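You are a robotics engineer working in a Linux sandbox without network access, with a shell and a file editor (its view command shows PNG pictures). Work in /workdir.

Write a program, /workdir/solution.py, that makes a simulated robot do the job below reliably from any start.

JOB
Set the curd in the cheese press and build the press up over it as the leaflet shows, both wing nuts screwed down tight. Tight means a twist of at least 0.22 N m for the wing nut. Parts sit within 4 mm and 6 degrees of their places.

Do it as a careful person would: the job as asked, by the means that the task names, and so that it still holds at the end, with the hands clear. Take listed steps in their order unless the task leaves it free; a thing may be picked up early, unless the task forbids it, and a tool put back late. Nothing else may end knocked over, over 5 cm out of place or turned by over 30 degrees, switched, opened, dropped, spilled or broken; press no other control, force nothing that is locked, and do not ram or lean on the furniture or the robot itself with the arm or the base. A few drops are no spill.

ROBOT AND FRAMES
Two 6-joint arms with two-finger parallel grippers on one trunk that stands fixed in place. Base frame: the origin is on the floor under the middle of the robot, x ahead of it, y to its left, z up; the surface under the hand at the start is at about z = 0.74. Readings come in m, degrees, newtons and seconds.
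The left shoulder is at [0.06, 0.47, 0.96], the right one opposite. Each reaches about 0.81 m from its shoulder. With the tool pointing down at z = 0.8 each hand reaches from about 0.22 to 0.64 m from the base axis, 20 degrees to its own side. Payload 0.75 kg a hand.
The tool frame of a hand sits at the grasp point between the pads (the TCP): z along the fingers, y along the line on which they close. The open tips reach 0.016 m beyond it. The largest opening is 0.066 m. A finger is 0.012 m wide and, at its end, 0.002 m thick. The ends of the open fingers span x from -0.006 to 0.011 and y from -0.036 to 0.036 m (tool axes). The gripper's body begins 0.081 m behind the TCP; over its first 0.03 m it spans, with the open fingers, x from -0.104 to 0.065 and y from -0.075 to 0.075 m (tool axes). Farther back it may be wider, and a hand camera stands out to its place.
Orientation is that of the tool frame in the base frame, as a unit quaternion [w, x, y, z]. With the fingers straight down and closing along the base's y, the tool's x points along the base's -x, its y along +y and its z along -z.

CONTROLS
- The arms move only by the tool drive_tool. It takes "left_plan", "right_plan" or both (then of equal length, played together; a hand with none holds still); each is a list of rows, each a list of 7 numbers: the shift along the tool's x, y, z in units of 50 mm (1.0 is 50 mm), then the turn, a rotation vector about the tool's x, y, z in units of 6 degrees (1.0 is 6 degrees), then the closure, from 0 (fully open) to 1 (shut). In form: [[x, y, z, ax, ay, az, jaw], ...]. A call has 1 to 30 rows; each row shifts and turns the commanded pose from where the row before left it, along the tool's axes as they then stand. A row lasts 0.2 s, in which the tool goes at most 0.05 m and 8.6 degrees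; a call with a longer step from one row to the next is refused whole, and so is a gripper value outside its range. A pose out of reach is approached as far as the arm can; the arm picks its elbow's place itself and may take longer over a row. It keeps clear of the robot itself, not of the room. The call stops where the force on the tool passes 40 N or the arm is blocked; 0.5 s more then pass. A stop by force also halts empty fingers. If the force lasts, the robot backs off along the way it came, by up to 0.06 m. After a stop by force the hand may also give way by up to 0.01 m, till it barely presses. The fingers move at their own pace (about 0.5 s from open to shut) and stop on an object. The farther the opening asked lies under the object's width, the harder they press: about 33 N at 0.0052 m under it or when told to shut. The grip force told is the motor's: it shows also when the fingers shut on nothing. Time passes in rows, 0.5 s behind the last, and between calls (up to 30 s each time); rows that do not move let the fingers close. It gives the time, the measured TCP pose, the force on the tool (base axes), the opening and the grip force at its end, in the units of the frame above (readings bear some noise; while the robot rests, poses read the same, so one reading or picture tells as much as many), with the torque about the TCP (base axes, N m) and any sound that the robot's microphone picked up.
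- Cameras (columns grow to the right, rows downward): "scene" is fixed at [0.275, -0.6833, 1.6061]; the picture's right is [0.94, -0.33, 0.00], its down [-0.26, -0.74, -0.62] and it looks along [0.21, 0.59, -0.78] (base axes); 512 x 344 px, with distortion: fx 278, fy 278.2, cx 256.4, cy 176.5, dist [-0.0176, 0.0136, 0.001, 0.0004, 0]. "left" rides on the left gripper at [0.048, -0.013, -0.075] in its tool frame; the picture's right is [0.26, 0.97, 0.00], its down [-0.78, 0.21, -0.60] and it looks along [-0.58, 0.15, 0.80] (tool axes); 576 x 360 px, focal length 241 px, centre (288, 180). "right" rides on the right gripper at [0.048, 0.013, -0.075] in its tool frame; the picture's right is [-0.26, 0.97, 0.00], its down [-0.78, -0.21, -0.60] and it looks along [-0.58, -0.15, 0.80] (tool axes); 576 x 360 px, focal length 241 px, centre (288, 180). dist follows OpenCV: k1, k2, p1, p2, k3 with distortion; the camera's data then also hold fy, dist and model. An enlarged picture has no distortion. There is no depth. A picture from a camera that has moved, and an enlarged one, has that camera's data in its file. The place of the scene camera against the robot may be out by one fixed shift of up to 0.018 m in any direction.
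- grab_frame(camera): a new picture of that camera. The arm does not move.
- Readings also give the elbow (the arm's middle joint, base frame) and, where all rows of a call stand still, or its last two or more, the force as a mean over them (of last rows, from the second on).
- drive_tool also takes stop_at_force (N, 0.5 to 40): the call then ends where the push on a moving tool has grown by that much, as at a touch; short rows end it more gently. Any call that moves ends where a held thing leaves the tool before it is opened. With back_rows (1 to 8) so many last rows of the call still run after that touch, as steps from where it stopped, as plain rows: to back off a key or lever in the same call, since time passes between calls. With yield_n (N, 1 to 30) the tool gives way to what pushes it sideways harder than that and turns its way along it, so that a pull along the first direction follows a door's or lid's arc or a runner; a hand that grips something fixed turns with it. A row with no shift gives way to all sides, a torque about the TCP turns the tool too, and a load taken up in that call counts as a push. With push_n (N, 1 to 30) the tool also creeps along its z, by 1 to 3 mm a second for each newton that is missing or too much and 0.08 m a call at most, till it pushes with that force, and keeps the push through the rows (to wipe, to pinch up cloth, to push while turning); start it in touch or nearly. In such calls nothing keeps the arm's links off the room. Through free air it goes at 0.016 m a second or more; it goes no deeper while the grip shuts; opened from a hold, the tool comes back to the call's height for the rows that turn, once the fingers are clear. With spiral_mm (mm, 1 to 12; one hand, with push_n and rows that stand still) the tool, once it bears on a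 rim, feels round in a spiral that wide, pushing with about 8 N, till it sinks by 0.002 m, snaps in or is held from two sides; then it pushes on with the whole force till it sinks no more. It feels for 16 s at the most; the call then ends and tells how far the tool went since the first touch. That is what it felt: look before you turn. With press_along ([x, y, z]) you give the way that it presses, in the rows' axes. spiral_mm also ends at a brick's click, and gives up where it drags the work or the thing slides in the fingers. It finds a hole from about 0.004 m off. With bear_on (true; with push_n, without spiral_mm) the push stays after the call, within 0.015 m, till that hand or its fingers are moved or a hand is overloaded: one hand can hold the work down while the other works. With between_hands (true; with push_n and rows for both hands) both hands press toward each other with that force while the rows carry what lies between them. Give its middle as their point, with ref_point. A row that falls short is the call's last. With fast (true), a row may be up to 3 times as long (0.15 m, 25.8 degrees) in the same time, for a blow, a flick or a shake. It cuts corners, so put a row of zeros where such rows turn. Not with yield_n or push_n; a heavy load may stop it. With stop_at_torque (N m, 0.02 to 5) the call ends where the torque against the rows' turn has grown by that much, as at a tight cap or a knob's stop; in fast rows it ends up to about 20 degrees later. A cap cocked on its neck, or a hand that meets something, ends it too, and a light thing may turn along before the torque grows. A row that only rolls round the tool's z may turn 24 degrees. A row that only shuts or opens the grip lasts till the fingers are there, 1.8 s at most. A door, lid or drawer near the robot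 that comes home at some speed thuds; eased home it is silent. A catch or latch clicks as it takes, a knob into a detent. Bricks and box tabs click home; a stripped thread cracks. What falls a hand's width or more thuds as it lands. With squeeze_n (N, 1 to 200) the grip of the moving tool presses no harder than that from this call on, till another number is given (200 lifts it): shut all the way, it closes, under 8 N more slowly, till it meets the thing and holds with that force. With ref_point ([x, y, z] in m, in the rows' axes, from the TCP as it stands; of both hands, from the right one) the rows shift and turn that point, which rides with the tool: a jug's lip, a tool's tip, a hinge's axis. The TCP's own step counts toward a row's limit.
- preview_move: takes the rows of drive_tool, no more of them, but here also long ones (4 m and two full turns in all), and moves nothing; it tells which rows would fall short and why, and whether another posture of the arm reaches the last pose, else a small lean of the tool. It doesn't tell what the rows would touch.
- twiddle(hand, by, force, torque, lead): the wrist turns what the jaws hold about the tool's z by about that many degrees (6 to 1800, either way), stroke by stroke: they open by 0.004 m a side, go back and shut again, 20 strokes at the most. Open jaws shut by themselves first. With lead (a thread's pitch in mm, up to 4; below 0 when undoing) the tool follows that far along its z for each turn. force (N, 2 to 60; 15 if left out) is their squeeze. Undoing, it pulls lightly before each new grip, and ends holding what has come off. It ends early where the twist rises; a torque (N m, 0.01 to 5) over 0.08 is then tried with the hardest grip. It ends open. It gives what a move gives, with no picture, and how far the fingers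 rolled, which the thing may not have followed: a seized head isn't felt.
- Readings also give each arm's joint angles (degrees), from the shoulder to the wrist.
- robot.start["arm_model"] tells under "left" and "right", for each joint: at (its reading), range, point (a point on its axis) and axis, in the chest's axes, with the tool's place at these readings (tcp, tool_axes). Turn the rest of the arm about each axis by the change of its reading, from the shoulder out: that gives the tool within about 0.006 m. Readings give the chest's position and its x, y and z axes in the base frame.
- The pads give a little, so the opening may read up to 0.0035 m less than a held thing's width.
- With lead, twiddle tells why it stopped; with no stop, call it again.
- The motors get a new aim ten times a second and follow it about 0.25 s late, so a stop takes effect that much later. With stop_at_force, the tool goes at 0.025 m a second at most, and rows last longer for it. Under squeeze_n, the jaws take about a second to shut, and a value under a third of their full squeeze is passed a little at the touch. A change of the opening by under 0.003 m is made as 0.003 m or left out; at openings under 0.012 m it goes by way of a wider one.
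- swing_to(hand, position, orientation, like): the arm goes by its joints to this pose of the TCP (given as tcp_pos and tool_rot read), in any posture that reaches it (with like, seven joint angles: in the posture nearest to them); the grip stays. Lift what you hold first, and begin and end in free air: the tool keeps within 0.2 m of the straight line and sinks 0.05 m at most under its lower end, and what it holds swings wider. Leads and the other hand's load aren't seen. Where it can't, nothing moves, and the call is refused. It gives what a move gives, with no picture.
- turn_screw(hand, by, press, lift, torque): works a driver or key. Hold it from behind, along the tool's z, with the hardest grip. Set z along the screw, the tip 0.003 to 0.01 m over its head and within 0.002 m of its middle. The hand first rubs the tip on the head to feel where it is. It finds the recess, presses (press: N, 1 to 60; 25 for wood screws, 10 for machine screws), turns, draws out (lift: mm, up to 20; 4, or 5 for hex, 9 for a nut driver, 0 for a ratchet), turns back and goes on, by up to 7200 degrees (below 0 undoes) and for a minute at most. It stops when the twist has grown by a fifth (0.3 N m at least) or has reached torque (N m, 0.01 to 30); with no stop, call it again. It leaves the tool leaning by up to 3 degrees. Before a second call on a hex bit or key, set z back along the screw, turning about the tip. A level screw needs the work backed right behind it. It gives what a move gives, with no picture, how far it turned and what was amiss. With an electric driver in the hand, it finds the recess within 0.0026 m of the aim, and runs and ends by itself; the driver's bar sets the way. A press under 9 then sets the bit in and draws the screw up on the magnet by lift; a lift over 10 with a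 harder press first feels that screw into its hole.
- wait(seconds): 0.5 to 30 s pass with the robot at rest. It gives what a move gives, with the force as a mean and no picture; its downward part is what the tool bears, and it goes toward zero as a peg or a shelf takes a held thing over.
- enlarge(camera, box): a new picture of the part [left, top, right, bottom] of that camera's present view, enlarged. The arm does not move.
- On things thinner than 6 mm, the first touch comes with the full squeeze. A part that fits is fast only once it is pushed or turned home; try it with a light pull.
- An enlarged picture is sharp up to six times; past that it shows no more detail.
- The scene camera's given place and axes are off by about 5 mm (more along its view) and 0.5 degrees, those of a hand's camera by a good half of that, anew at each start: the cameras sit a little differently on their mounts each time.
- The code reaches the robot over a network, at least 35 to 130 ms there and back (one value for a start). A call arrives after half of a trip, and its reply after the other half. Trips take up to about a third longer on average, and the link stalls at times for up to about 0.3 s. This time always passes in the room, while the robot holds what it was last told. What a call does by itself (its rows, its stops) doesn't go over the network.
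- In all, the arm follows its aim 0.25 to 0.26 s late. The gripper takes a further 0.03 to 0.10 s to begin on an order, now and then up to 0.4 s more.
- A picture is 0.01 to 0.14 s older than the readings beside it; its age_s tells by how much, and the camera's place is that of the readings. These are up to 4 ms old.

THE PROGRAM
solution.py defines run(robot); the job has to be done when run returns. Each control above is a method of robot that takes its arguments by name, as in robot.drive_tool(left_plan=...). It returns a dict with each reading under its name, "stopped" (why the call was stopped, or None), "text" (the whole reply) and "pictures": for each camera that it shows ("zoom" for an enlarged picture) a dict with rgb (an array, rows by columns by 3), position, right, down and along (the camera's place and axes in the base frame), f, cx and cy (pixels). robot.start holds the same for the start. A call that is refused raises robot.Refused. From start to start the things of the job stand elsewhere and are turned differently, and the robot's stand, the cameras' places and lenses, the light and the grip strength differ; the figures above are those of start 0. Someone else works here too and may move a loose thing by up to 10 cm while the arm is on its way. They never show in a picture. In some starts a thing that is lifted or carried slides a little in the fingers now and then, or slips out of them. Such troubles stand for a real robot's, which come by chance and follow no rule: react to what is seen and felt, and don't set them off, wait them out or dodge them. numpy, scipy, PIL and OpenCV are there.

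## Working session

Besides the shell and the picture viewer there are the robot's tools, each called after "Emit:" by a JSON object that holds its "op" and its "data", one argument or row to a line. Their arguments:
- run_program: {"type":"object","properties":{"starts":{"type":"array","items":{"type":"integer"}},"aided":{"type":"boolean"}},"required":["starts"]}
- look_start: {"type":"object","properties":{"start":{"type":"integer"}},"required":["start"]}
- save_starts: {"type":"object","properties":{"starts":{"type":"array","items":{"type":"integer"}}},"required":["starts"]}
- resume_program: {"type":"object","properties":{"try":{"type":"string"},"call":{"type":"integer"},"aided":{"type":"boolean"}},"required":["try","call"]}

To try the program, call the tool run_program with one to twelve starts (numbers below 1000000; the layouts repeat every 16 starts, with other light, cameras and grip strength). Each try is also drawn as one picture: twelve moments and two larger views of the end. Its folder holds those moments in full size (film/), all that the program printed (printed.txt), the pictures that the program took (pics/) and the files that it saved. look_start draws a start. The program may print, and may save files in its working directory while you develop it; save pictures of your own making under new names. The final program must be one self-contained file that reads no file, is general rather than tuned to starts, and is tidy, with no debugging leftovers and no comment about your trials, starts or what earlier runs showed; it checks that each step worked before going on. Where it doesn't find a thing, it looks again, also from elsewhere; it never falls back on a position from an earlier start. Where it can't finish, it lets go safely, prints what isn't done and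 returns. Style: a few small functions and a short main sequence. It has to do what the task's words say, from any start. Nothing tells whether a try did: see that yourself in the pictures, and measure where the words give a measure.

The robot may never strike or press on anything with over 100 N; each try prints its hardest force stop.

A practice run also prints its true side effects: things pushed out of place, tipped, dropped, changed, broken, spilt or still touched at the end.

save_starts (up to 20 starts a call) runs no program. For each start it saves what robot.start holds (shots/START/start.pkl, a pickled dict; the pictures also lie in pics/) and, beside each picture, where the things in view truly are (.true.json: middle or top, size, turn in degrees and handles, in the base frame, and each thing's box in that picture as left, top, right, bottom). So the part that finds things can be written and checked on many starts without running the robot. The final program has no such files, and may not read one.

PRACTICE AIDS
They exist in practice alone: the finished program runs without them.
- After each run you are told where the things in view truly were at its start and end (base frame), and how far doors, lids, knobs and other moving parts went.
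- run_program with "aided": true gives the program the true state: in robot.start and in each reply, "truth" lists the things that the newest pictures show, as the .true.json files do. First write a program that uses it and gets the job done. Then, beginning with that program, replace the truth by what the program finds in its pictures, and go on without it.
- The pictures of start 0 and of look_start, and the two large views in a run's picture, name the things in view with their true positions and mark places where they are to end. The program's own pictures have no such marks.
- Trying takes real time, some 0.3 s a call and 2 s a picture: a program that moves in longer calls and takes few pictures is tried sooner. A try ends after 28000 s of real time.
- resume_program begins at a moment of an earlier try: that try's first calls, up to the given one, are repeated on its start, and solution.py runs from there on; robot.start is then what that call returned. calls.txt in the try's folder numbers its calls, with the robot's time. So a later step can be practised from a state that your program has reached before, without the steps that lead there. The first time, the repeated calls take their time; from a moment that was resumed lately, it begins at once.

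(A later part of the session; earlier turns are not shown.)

View /workdir/runs/035_start44/film.png

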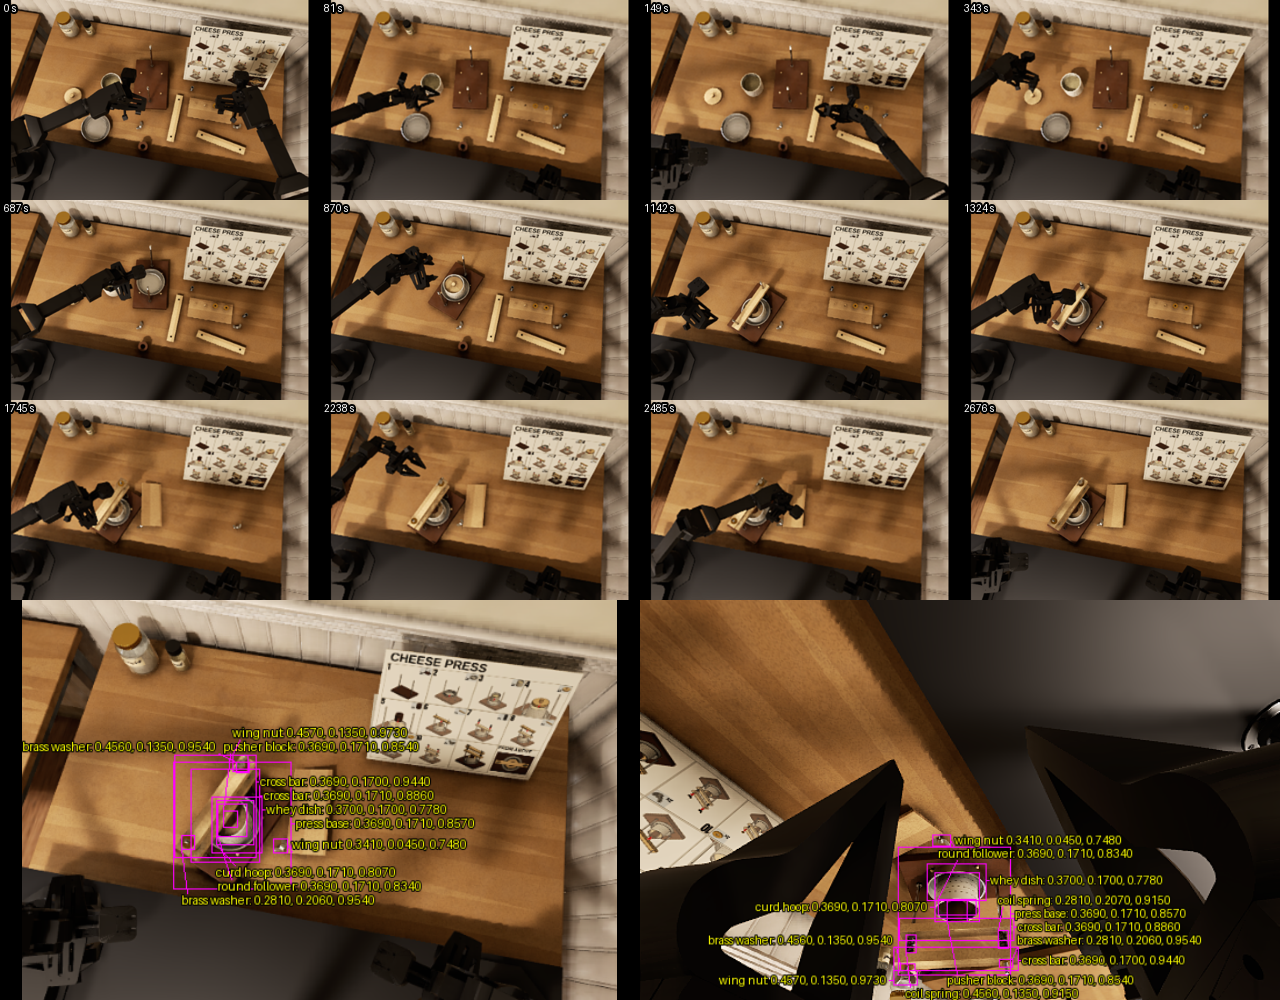

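```bash
cd /workdir; ls; wc -l src/*
```

```text
pics
runs
shots
solution.py
src
src_old24
src_old26
src_old31
src_old34
start0
tools
  178 src/a_geom.py
  168 src/b_view.py
  127 src/c_parts.py
  133 src/c_scan.py
   38 src/d_kin.py
  129 src/e_arm.py
   50 src/f_cal.py
  184 src/g_plan.py
  181 src/h_move.py
  189 src/h_survey.py
  177 src/i_fit.py
  101 src/j_nuts.py
   82 src/k_pull.py
   90 src/z_main.py
 1827 total
```

```bash
cd /workdir; cat src/a_geom.py src/b_view.py src/c_parts.py
```

```text
import collections
import copy
import functools
import itertools
import math

import cv2
import numpy as np
from scipy import ndimage, optimize, spatial
from scipy.sparse import csgraph
from scipy.spatial.transform import Rotation

MM = 0.001
TABLE = 0.74
X, Y, Z = np.eye(3)
CHANCE = np.random.default_rng(0)


class Trouble(Exception):
    """A step did not work."""


# ---------------------------------------------------------------- poses (4 x 4 matrices)

def shift(x=0.0, y=0.0, z=0.0):
    pose = np.eye(4)
    pose[:3, 3] = x, y, z
    return pose


def turn(axis, degrees):
    pose = np.eye(4)
    pose[:3, :3] = cv2.Rodrigues(np.asarray(axis, float) * math.radians(degrees))[0]
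    return pose


def place_of(pose):
    return pose[:3, 3]


def apply(pose, points):
    return np.asarray(points) @ pose[:3, :3].T + pose[:3, 3]


def inverse(pose):
    result = np.eye(4)
    result[:3, :3] = pose[:3, :3].T
    result[:3, 3] = -pose[:3, :3].T @ pose[:3, 3]
    return result


def nudged(pose, step):
    """The pose shifted by step[:3] (m) and turned about its own origin by step[3:] (degrees), in base axes."""
    result = turn(step[3:], 1) @ pose
    result[:3, 3] = pose[:3, 3] + step[:3]
    return result


def step_between(start, end):
    """The step that nudges start to end."""
    spin = Rotation.from_matrix(end[:3, :3] @ start[:3, :3].T).as_rotvec(degrees=True)
    return np.concatenate([end[:3, 3] - start[:3, 3], spin])


def heading(pose):
    return math.degrees(math.atan2(pose[1, 0], pose[0, 0]))


def tilt(pose):
    """The angle between the pose's z axis and the upright."""
    return math.degrees(math.acos(np.clip(pose[2, 2], -1, 1)))


def best(scored, count=1):
    """The first few of the tuples, ordered by the score that each begins with."""
    return sorted(scored, key=lambda entry: -entry[0])[:count]


def length(vector):
    return np.linalg.norm(vector, axis=-1)


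def unit(vector):
    return vector / (length(vector)[..., None] + 1e-12)


# ---------------------------------------------------------------- solids, given in mm

class Tube:
    """An upright cylinder, with a bore or without."""

    def __init__(self, radius, bottom, top, bore=0.0, at=(0, 0), rims=(0, 1)):
        self.radius, self.bore, self.heights = radius * MM, bore * MM, np.array([bottom, top]) * MM
        self.at, self.rims = np.array([*at, 0]) * MM, rims
        self.corners = self.at + np.c_[[[-self.radius] * 2, [self.radius] * 2], self.heights]

    def edges(self, eye, spacing):
        """Points on the rims and on the outline seen from the eye, and the edge's direction at each."""
        for radius in filter(None, (self.radius, self.bore)):
            angles = np.linspace(0, 2 * np.pi, int(np.clip(6.3 * radius / spacing, 16, 96)), endpoint=False)
            outward = np.c_[np.cos(angles), np.sin(angles), 0 * angles]
            for rim in self.rims:
                yield self.at + radius * outward + self.heights[rim] * Z, outward[:, [1, 0, 2]] * [-1, 1, 0]
        x, y, _ = eye - self.at
        if math.hypot(x, y) > 1.05 * self.radius:
            for side in (-1, 1):
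                angle = math.atan2(y, x) + side * math.acos(self.radius / math.hypot(x, y))
                foot = self.at + self.radius * np.array([math.cos(angle), math.sin(angle), 0])
                yield segment(foot + self.heights[0] * Z, foot + self.heights[1] * Z, spacing)

    def hides(self, points, eye, margin):
        """Which points' lines of sight pass through the tube, grown by the margin."""
        start, ray = points - self.at, eye - points + 1e-9
        cuts = (self.heights + [-margin, margin] - start[:, 2:]) / ray[:, 2:]
        enter, leave = np.maximum(cuts.min(1), 0), np.minimum(cuts.max(1), 1)
        a, b, c = (ray[:, :2] ** 2).sum(1), (start * ray)[:, :2].sum(1), (start[:, :2] ** 2).sum(1)
        nearest, *ends = (a * t * t + 2 * b * t + c for t in (np.clip(-b / a, enter, leave), enter, leave))
        in_wall = np.maximum(*ends) > (self.bore - margin) ** 2 if self.bore else True
        return (enter < leave) & (nearest < (self.radius + margin) ** 2) & in_wall

    def distance(self, points):
        out = length(points[..., :2] - self.at[:2])
        across = np.maximum(out - self.radius, self.bore - out if self.bore else -1)
        along = np.maximum(self.heights[0] - points[..., 2], points[..., 2] - self.heights[1])
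        return np.where((across > 0) & (along > 0), np.hypot(across, along), np.maximum(across, along))


class Block:
    """A convex solid between two polygons of as many corners."""

    def __init__(self, first, second):
        first, second = np.array(first) * MM, np.array(second) * MM
        self.corners = np.r_[first, second]
        self.lines = [*zip(first, np.roll(first, 1, 0)), *zip(second, np.roll(second, 1, 0)), *zip(first, second)]
        self.faces = np.unique(spatial.ConvexHull(self.corners).equations.round(6), axis=0)

    def edges(self, eye, spacing):
        return (segment(a, b, spacing) for a, b in self.lines)

    def hides(self, points, eye, margin):
        outside = points @ self.faces[:, :3].T + self.faces[:, 3] - margin
        rate = (eye - points) @ self.faces[:, :3].T + 1e-12
        enter, leave = np.where(rate < 0, -outside / rate, 0).max(1), np.where(rate > 0, -outside / rate, 1).min(1)
        return np.maximum(enter, 0) < np.minimum(leave, 1)

    def distance(self, points):
        return (points @ self.faces[:, :3].T + self.faces[:, 3]).max(-1)


def box(xs, ys, zs):
    ring = [(xs[0], ys[0]), (xs[1], ys[0]), (xs[1], ys[1]), (xs[0], ys[1])]
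    return Block(*([(x, y, z) for x, y in ring] for z in zs))


def bounds(solids):
    corners = np.concatenate([solid.corners for solid in solids])
    return corners.min(0), corners.max(0)


def segment(a, b, spacing):
    count = min(int(length(b - a) / spacing + 0.5), 24)
    return a + (b - a) * (np.arange(count)[:, None] + 0.5) / max(count, 1), np.tile(unit(b - a), (count, 1))


def hidden(solids, pose, points, eye, margin):
    points, eye = apply(inverse(pose), points), apply(inverse(pose), eye)
    return np.any([solid.hides(points, eye, margin) for solid in solids], axis=0)


def screened(things, points, eyes, margin):
    """Which points are hidden by the things, from one eye or from one for each point."""
    covered, rays = np.zeros(len(points), bool), unit(points - eyes)
    for thing in things:
        low, high = bounds(thing.solids)
        near = length(np.cross(apply(thing.pose, (low + high) / 2) - points, rays)) < length(high - low) / 2 + margin
        if near.any():
            covered[near] |= hidden(thing.solids, thing.pose, points[near], np.broadcast_to(eyes, points.shape)[near], margin)
    return covered


# ---------------------------------------------------------------- fitting solids to pictures

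SURPRISE = 0.004  # what a fit has to gain in its match for each squared spread that it strays from the guess


class View:
    """A picture, the pose of its camera, and the things that may stand in front of what is looked for."""

    def __init__(self, picture, camera, screens=()):
        self.camera, self.screens = camera, list(screens)
        self.focal, self.centre = picture["f"], np.array([picture["cx"], picture["cy"]]) - 0.5
        self.colours = cv2.GaussianBlur(picture["rgb"].astype(np.float32), (0, 0), 0.7)
        self.size = np.array(self.colours.shape[1::-1])
        gx, gy = (cv2.Sobel(self.colours, -1, *order, scale=1 / 8) for order in ((1, 0), (0, 1)))
        xx, xy, yy = ((a * b).sum(2) for a, b in ((gx, gx), (gx, gy), (gy, gy)))
        faint = (1.5 + 0.03 * cv2.blur(self.colours.sum(2) / 3, (5, 5))) ** 2
        self.grain = np.dstack([xx - yy, 2 * xy]) / (xx + yy + faint)[..., None]

    @property
    def eye(self):
        return place_of(self.camera)

    def of(self, thing):
        """The same view, with this thing no longer a screen."""
        view = copy.copy(self)
        view.screens = [screen for screen in self.screens if screen is not thing]
        return view

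    def pixels(self):
        return np.stack(np.meshgrid(*map(np.arange, self.size)), -1)

    def project(self, points):
        local = apply(inverse(self.camera), points)
        return self.centre + self.focal * local[..., :2] / np.maximum(local[..., 2:], 1e-3)

    def ray(self, pixels):
        flat = (np.asarray(pixels, float) - self.centre) / self.focal
        return unit(np.concatenate([flat, np.ones_like(flat[..., :1])], -1) @ self.camera[:3, :3].T)

    def shows(self, points, border=2):
        pixels = self.project(points)
        seen = ((pixels >= border) & (pixels < self.size - border)).all(-1)
        seen[seen] = ~screened(self.screens, points[seen], self.eye, 2 * MM)
        return seen

    def outline(self, solids, pose, spacing=4):
        """The solids' visible edge points, their pixels and the edges' normals in the picture."""
        eye = apply(inverse(pose), self.eye)
        edges = [edge for solid in solids for edge in solid.edges(eye, spacing * length(eye) / self.focal)]
        points, ways = (np.concatenate(part) for part in zip(*edges))
        points, ways = apply(pose, points), ways @ pose[:3, :3].T
        strides = np.minimum(length(np.diff(self.project(points), axis=0, prepend=0)), 12)
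        seen = np.diff(np.cumsum(strides) // np.clip(strides.sum() / 300, spacing / 2, 10), prepend=-1) > 0
        seen[seen] = self.shows(points[seen])
        seen[seen] = ~hidden(solids, pose, points[seen], self.eye, -0.1 * MM)
        points, ways, pixels = points[seen], ways[seen], self.project(points[seen])
        return points, pixels, unit(self.project(points + 1e-4 * ways) - pixels)[:, ::-1] * [1, -1]

    def find_edges(self, pixels, normals, reach):
        """How far along its normal the likeliest edge lies from each pixel, and how clear it is (0 to 1)."""
        steps = np.arange(-reach - 1, reach + 1.1, 0.5)
        line = pixels[:, None] + steps[:, None] * normals[:, None]
        profile = sum(sample(self.colours, line + side * normals[:, None, ::-1] * [1, -1]) for side in (-1, 0, 1)) / 3
        slope = length(profile[:, 2:] - profile[:, :-2])
        clear = slope / (slope + 2.5 + 0.04 * profile[:, 1:-1].mean(2))
        before, here, after = slope[:, :-2], slope[:, 1:-1], slope[:, 2:]
        merit = clear[:, 1:-1] ** 2 * np.exp(-(steps[2:-2] / reach) ** 2) * ((here >= before) & (here > after))
        best = np.arange(len(pixels)), merit.argmax(1)
        finer = 0.25 * (before - after)[best] / np.minimum((before - 2 * here + after)[best], -1e-6)
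        return steps[2:-2][best[1]] + np.clip(finer, -0.25, 0.25), clear[:, 1:-1][best] * (merit[best] > 0)

    def slopes(self, points, normals, pivot):
        """Pixels moved along the normals for each part of a step about the pivot."""
        local = apply(inverse(self.camera), points)
        push = np.c_[normals, -(normals * local[:, :2]).sum(1) / local[:, 2]] * self.focal / local[:, 2:]
        push = push @ self.camera[:3, :3].T
        return np.c_[push, np.radians(np.cross(points - pivot, push))]

    def agreement(self, pixels, normals, blur=0.0):
        """How well the picture's edges run as the given ones do: near 0 by chance, 1 at best."""
        grain = cv2.GaussianBlur(self.grain, (0, 0), blur) if blur else self.grain
        x, y = normals[..., 0], normals[..., 1]
        return (sample(grain, pixels) * np.stack([x * x - y * y, 2 * x * y], -1)).sum(-1)


def enlarged(robot, name, camera, focal, frame, points):
    """The named camera's view, enlarged round the points."""
    local = apply(inverse(camera), points)
    pixels = frame / 2 + focal * local[:, :2] / np.maximum(local[:, 2:], 0.02)
    low, high = np.clip([pixels.min(0), pixels.max(0)], 0, frame)
    size = frame * np.clip(((high - low) / frame).max(), 1 / 6, 0.95)
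    corner = np.clip((low + high - size) / 2, 0, frame - size)
    return View(robot.enlarge(camera=name, box=[int(v) for v in (*corner, *corner + size)])["pictures"]["zoom"], camera)


def sample(image, pixels):
    """The image's values at an array of pixels, which need not be whole."""
    flat = np.asarray(pixels, np.float32).reshape(-1, 2)
    padded = np.resize(flat, (len(flat) // 1024 + 1, 1024, 2))
    values = cv2.remap(image, padded, None, cv2.INTER_LINEAR, borderMode=cv2.BORDER_REPLICATE)
    return values.reshape(-1, *image.shape[2:])[:len(flat)].reshape(*np.shape(pixels)[:-1], *image.shape[2:])


def spread_of(across, up, lean, spin):
    """A spread of poses (its columns are independent, likely steps), from millimetres and degrees."""
    return np.diag([across * MM, across * MM, up * MM, lean, lean, spin])


def refine(solids, pose, views, spread, prior=None, reaches=(6, 4, 3, 2, 2, 1.5)):
    """The pose that lays the solids' edges on those of the views, within about the spread of the prior.
    Also gives what the views alone know about it (an inverse covariance)."""
    prior, stiffness = pose if prior is None else prior, np.linalg.inv(spread @ spread.T)
    knowledge = np.zeros((6, 6))
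    for reach in reaches:
        rows = []
        for view in views:
            points, pixels, normals = view.outline(solids, pose)
            if len(points):
                noise = math.hypot(0.4, 0.15 * MM * view.focal / length(place_of(pose) - view.eye))
                rows.append(np.c_[view.slopes(points, normals, place_of(pose)),
                                  *view.find_edges(pixels, normals, reach), np.full(len(points), 3 * noise)])
        if not rows:
            break
        slopes, (gaps, clear, noise) = np.concatenate(rows)[:, :6], np.concatenate(rows)[:, 6:].T
        step, pull = np.zeros(6), stiffness @ step_between(pose, prior)
        for _ in range(4):
            weights = clear ** 2 / (1 + ((gaps - slopes @ step) / (0.4 * reach)) ** 2) ** 2 / noise ** 2
            knowledge = slopes.T * weights @ slopes
            step = np.linalg.solve(knowledge + stiffness, slopes.T * weights @ gaps + pull)
        pose = nudged(pose, step)
    return pose, knowledge


def match(solids, pose, views):
    """How well the solids at this pose agree with the views (0 to 1)."""
    scores = np.concatenate([view.agreement(*view.outline(solids, pose)[1:]) for view in views])
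    return scores.sum() / (len(scores) + 12)


def slide(solids, pose, view, radius, count=1):
    """The poses, at the same distance and up to radius pixels off, at which the solids best suit the view."""
    _, pixels, normals = view.outline(solids, pose)
    keep = np.linspace(0, len(pixels) - 1, min(len(pixels), 250)).astype(int)
    stride = max(1.0, radius / 24)
    grid = np.arange(-radius, radius + 0.1, stride)
    offsets = np.stack(np.meshgrid(grid, grid), -1)
    scores = view.agreement(pixels[keep] + offsets[:, :, None], normals[keep], 0.7 * stride).sum(-1) / (len(keep) + 3)
    peaks = np.argwhere(scores == ndimage.maximum_filter(scores, 5))
    peaks = peaks[np.argsort(-scores[tuple(peaks.T)])[:count]]
    ray = place_of(pose) - view.eye
    middle = pixels.mean(0) if len(pixels) else view.centre
    swings = [np.degrees(np.cross(view.ray(middle), view.ray(middle + offsets[tuple(peak)]))) for peak in peaks]
    return [(scores[tuple(peak)], shift(*np.cross(np.radians(swing), ray)) @ pose) for peak, swing in zip(peaks, swings)]


def scatter(solids, pose, views, spread):
    """Poses within about the spread that suit the views, with rough scores: the ends of many short random climbs."""
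    draws, outlines = np.zeros((40, 6)), [[part[::1 + len(part) // 80] for part in view.outline(solids, pose)] for view in views]
    for reach, blur in ((1.2, 3), (0.5, 2.5), (0.3, 2), (0.15, 1.5)):
        draws = draws[:, None] + reach * CHANCE.normal(size=(len(draws), 25, 6)) * (np.arange(25) > 0)[:, None]
        scores = -SURPRISE * length(draws) ** 2
        for view, (points, pixels, normals) in zip(views, outlines):
            moves = [draws @ (view.slopes(points, way + 0 * normals, place_of(pose)) @ spread).T for way in np.eye(2)]
            scores += view.agreement(pixels + np.stack(moves, -1), normals, blur).sum(-1) / (len(points) + 3) / len(views)
        draws, scores = draws[np.arange(len(draws)), scores.argmax(1)], scores.max(1)
    return [(score, nudged(pose, spread @ draw)) for score, draw in zip(scores, draws)]


# ---------------------------------------------------------------- the parts and the hand (mm; a part's origin is at its foot)

ROD_X, ROD_TOP, PLATE_TOP = 95.7, 233.5, 25
PLATE = [box((-130, 130), (-85, 85), (3, PLATE_TOP)),
         *(Tube(7, PLATE_TOP, PLATE_TOP + 7, at=(x, 0), rims=(1,)) for x in (-ROD_X, ROD_X)),
         *(Tube(4, PLATE_TOP, PLATE_TOP + 6.5, at=at) for at in itertools.product((-53.4, 53.4), repeat=2))]
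RODS = [[Tube(3.75, PLATE_TOP + 7, ROD_TOP - 23.5, at=(x, 0), rims=(1,)), Tube(4, ROD_TOP - 23.5, ROD_TOP - 1, at=(x, 0), rims=(1,)),
         Tube(3.2, ROD_TOP - 1, ROD_TOP, at=(x, 0), rims=(1,))] for x in (-ROD_X, ROD_X)]
BASE = PLATE + RODS[0] + RODS[1]
WING = [(7.6, 1.4), (13.1, 3.1), (20.5, 11.8), (20.4, 19.3), (14.1, 20.3), (7.6, 11)]
SHAPES = {
    "base": BASE,
    "board": [box((-110, 110), (-50, 50), (0, 8)), *(Tube(3.5, 8, 22, at=(x, 20), rims=(1,)) for x in (-80, -30)),
              *(box((x - 8, x + 8), (17, 33), (8, 16)) for x in (20, 75))],
    "leaflet": [Block(*([(x, -96, 0), (x, 96, 0), (x, 56, 265)] for x in (-210, 210)))],
    "dish": [Tube(70, 0, 24, 66.3), Tube(54, 3, 9, 51.9, rims=(1,)), Tube(52.2, 3, 6.9, 49.9, rims=(1,)), Tube(67, 0.5, 4, rims=())],
    "hoop": [Tube(49, 0, 75, 46.4), Tube(46.7, 1, 74, 45.4, rims=(1,)), Tube(45, 1, 47, rims=(1,))],
    "follower": [Tube(44.5, 0, 12), Tube(10, 12, 30), Tube(8, 30, 32, rims=(1,))],
    "block": [Tube(21.6, 0, 45, 10.3)],
    "bar": [box((-118, 118), (-17, 17), (0, 18)), *(Tube(4.8, 18, 18.05, at=(x, 0), rims=(1,)) for x in (-ROD_X, ROD_X))],
    "spring": [Tube(8.8, 2.8, 37.2, 5.5)],
    "washer": [Tube(13, 0, 3, 4.3)],
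    "nut": [Tube(8.3, 0, 11, 4.2), *(Block(*([(x, side * y, z) for y, z in WING] for x in (-1.5, 1.5))) for side in (-1, 1))]}
# Edges that help to tell a part from other things, though not to measure it.
MARKS = {"spring": [Tube(8.9, z, z + 0.01, rims=(1,)) for z in range(6, 36, 4)]}
PALM = [box((-25, 25), (-75, 75), (-100, -81)), box((-104, -30), (-23, 23), (-138, -95)), box((30, 68), (-28, 28), (-95, -65)),
        Tube(42, -200, -100)]


class Thing:
    """A part, or something that is only in the way."""

    def __init__(self, kind, pose, solids=None):
        self.kind, self.pose, self.solids = kind, pose, solids or SHAPES[kind]
        self.fitted = self.lost = False


def lost(thing, how="is not where it was"):
    thing.lost = True
    return Trouble(f"the {thing.kind} {how}")


@functools.cache
def edge_points(kind):
    return np.concatenate([points for solid in SHAPES[kind] for eye in (X, Y) for points, _ in solid.edges(eye, 3 * MM)])


@functools.cache
def outer_points(kind):
    """Points on a part's edges, about a centimetre apart."""
    return edge_points(kind)[np.unique((edge_points(kind) / (10 * MM)).round(), axis=0, return_index=True)[1]]


@functools.cache
def skin_points(kind):
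    """Points on a part's edges and across its underside."""
    low, high = bounds(SHAPES[kind])
    sole = np.array(list(itertools.product(*(np.arange(low[axis], high[axis], 12 * MM) for axis in (0, 1)), [low[2]])))
    return np.r_[outer_points(kind), sole[np.min([solid.distance(sole) for solid in SHAPES[kind]], axis=0) < 1.5 * MM]]


def points_on(thing):
    points = outer_points(thing.kind)
    return apply(thing.pose, points[np.linspace(0, len(points) - 1, min(len(points), 30)).astype(int)])


def middle_of(thing):
    return apply(thing.pose, np.mean(bounds(thing.solids), axis=0))


def corners_of(thing, margin=0.0):
    low, high = bounds(thing.solids)
    return apply(thing.pose, list(itertools.product(*zip(low - margin, high + margin))))


def without(things, thing):
    return [other for other in things if other is not thing]


def locate(thing, guesses, views, spread, tries=5):
    """The match and the pose of a thing that lies within about the spread of one of the guesses, most likely the first."""
    solids, views, fits = thing.solids, [view.of(thing) for view in views], []
    starts = [(score, pose, index) for index, guess in enumerate(guesses) for score, pose in scatter(solids, guess, views, spread)]
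    for _, pose, index in [(0, guesses[0], 0), *best(starts, tries)]:
        pose = refine(solids, pose, views, spread, guesses[index], (7, 5, 3, 2, 2))[0]
        strays = length(np.linalg.solve(spread, step_between(guesses[index], pose))) ** 2 + 5 * (index > 0)
        fits.append((match(solids, pose, views) - SURPRISE * strays, pose))
    pose = best(fits)[0][1]
    return math.sqrt(math.prod(max(match(edges, pose, views), 0) for edges in (solids, MARKS.get(thing.kind, solids)))), pose


def fingers(opening):
    """The fingers' tapered ends, in the tool frame."""
    tip = [(-1.3, 0, 16), (8.7, 0, 16), (8.7, 1.5, 16), (-1.3, 1.5, 16)]
    root = [(-21.5, 5.4, -45), (20.5, 6.3, -45), (21.1, 27.9, -45), (-21.5, 27.9, -45)]
    return [Block(*([(x, side * (opening / MM / 2 + y), z) for x, y, z in ring] for ring in (tip, root))) for side in (-1, 1)]


def knuckles(opening):
    """The fingers' thick rear parts."""
    return [box((-25, 32), sorted(side * (opening / MM / 2 + y) for y in (6, 27)), (-70, -44)) for side in (-1, 1)]


def camera_mount(side):
    """The hand camera's pose in the tool frame as it is built, before it is measured."""
    sign = 1 if side == "left" else -1
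    return shift(0.0484, -0.0129 * sign, -0.074) @ turn(Z, 90 - 14.84 * sign) @ turn(X, -36.64)


@functools.cache
def hand_balls(side):
    """Balls that fill the shut hand: middle in the tool frame, radius, and their share of the opening along y."""
    body = [(50, -13 if side == "left" else 13, -79, 20), (-6, 0, -125, 40), (0, 0, -165, 40), (-45, 0, -122, 25),
            *((x, y, z, 15) for x in (-70, -91) for y in (-10, 10) for z in (-109, -127)),
            *((x, y, -95, 15) for x in (-13, 13) for y in range(-63, 64, 18))]
    finger = [(x, 16, z, 12.5) for x in (-14, 3, 21) for z in (-52, -69)]
    for back in (0.8, 6, 12, 20, 30, 42, 55):
        radius = 0.75 + 0.17 * back
        edges = -1.3 - 0.33 * back + 0.7 * radius, 8.7 + 0.2 * back - 0.7 * radius
        finger += [(x, 0.1 * back + radius, 16 - back, radius) for x in edges]
    return np.array([(*np.array(ball) * MM, 0) for ball in body]
                    + [(*np.array(ball) * [1, sign, 1, 1] * MM, sign / 2) for ball in finger for sign in (-1, 1)])


FRAME, FOCAL = np.array([576, 360]), 241.3
```

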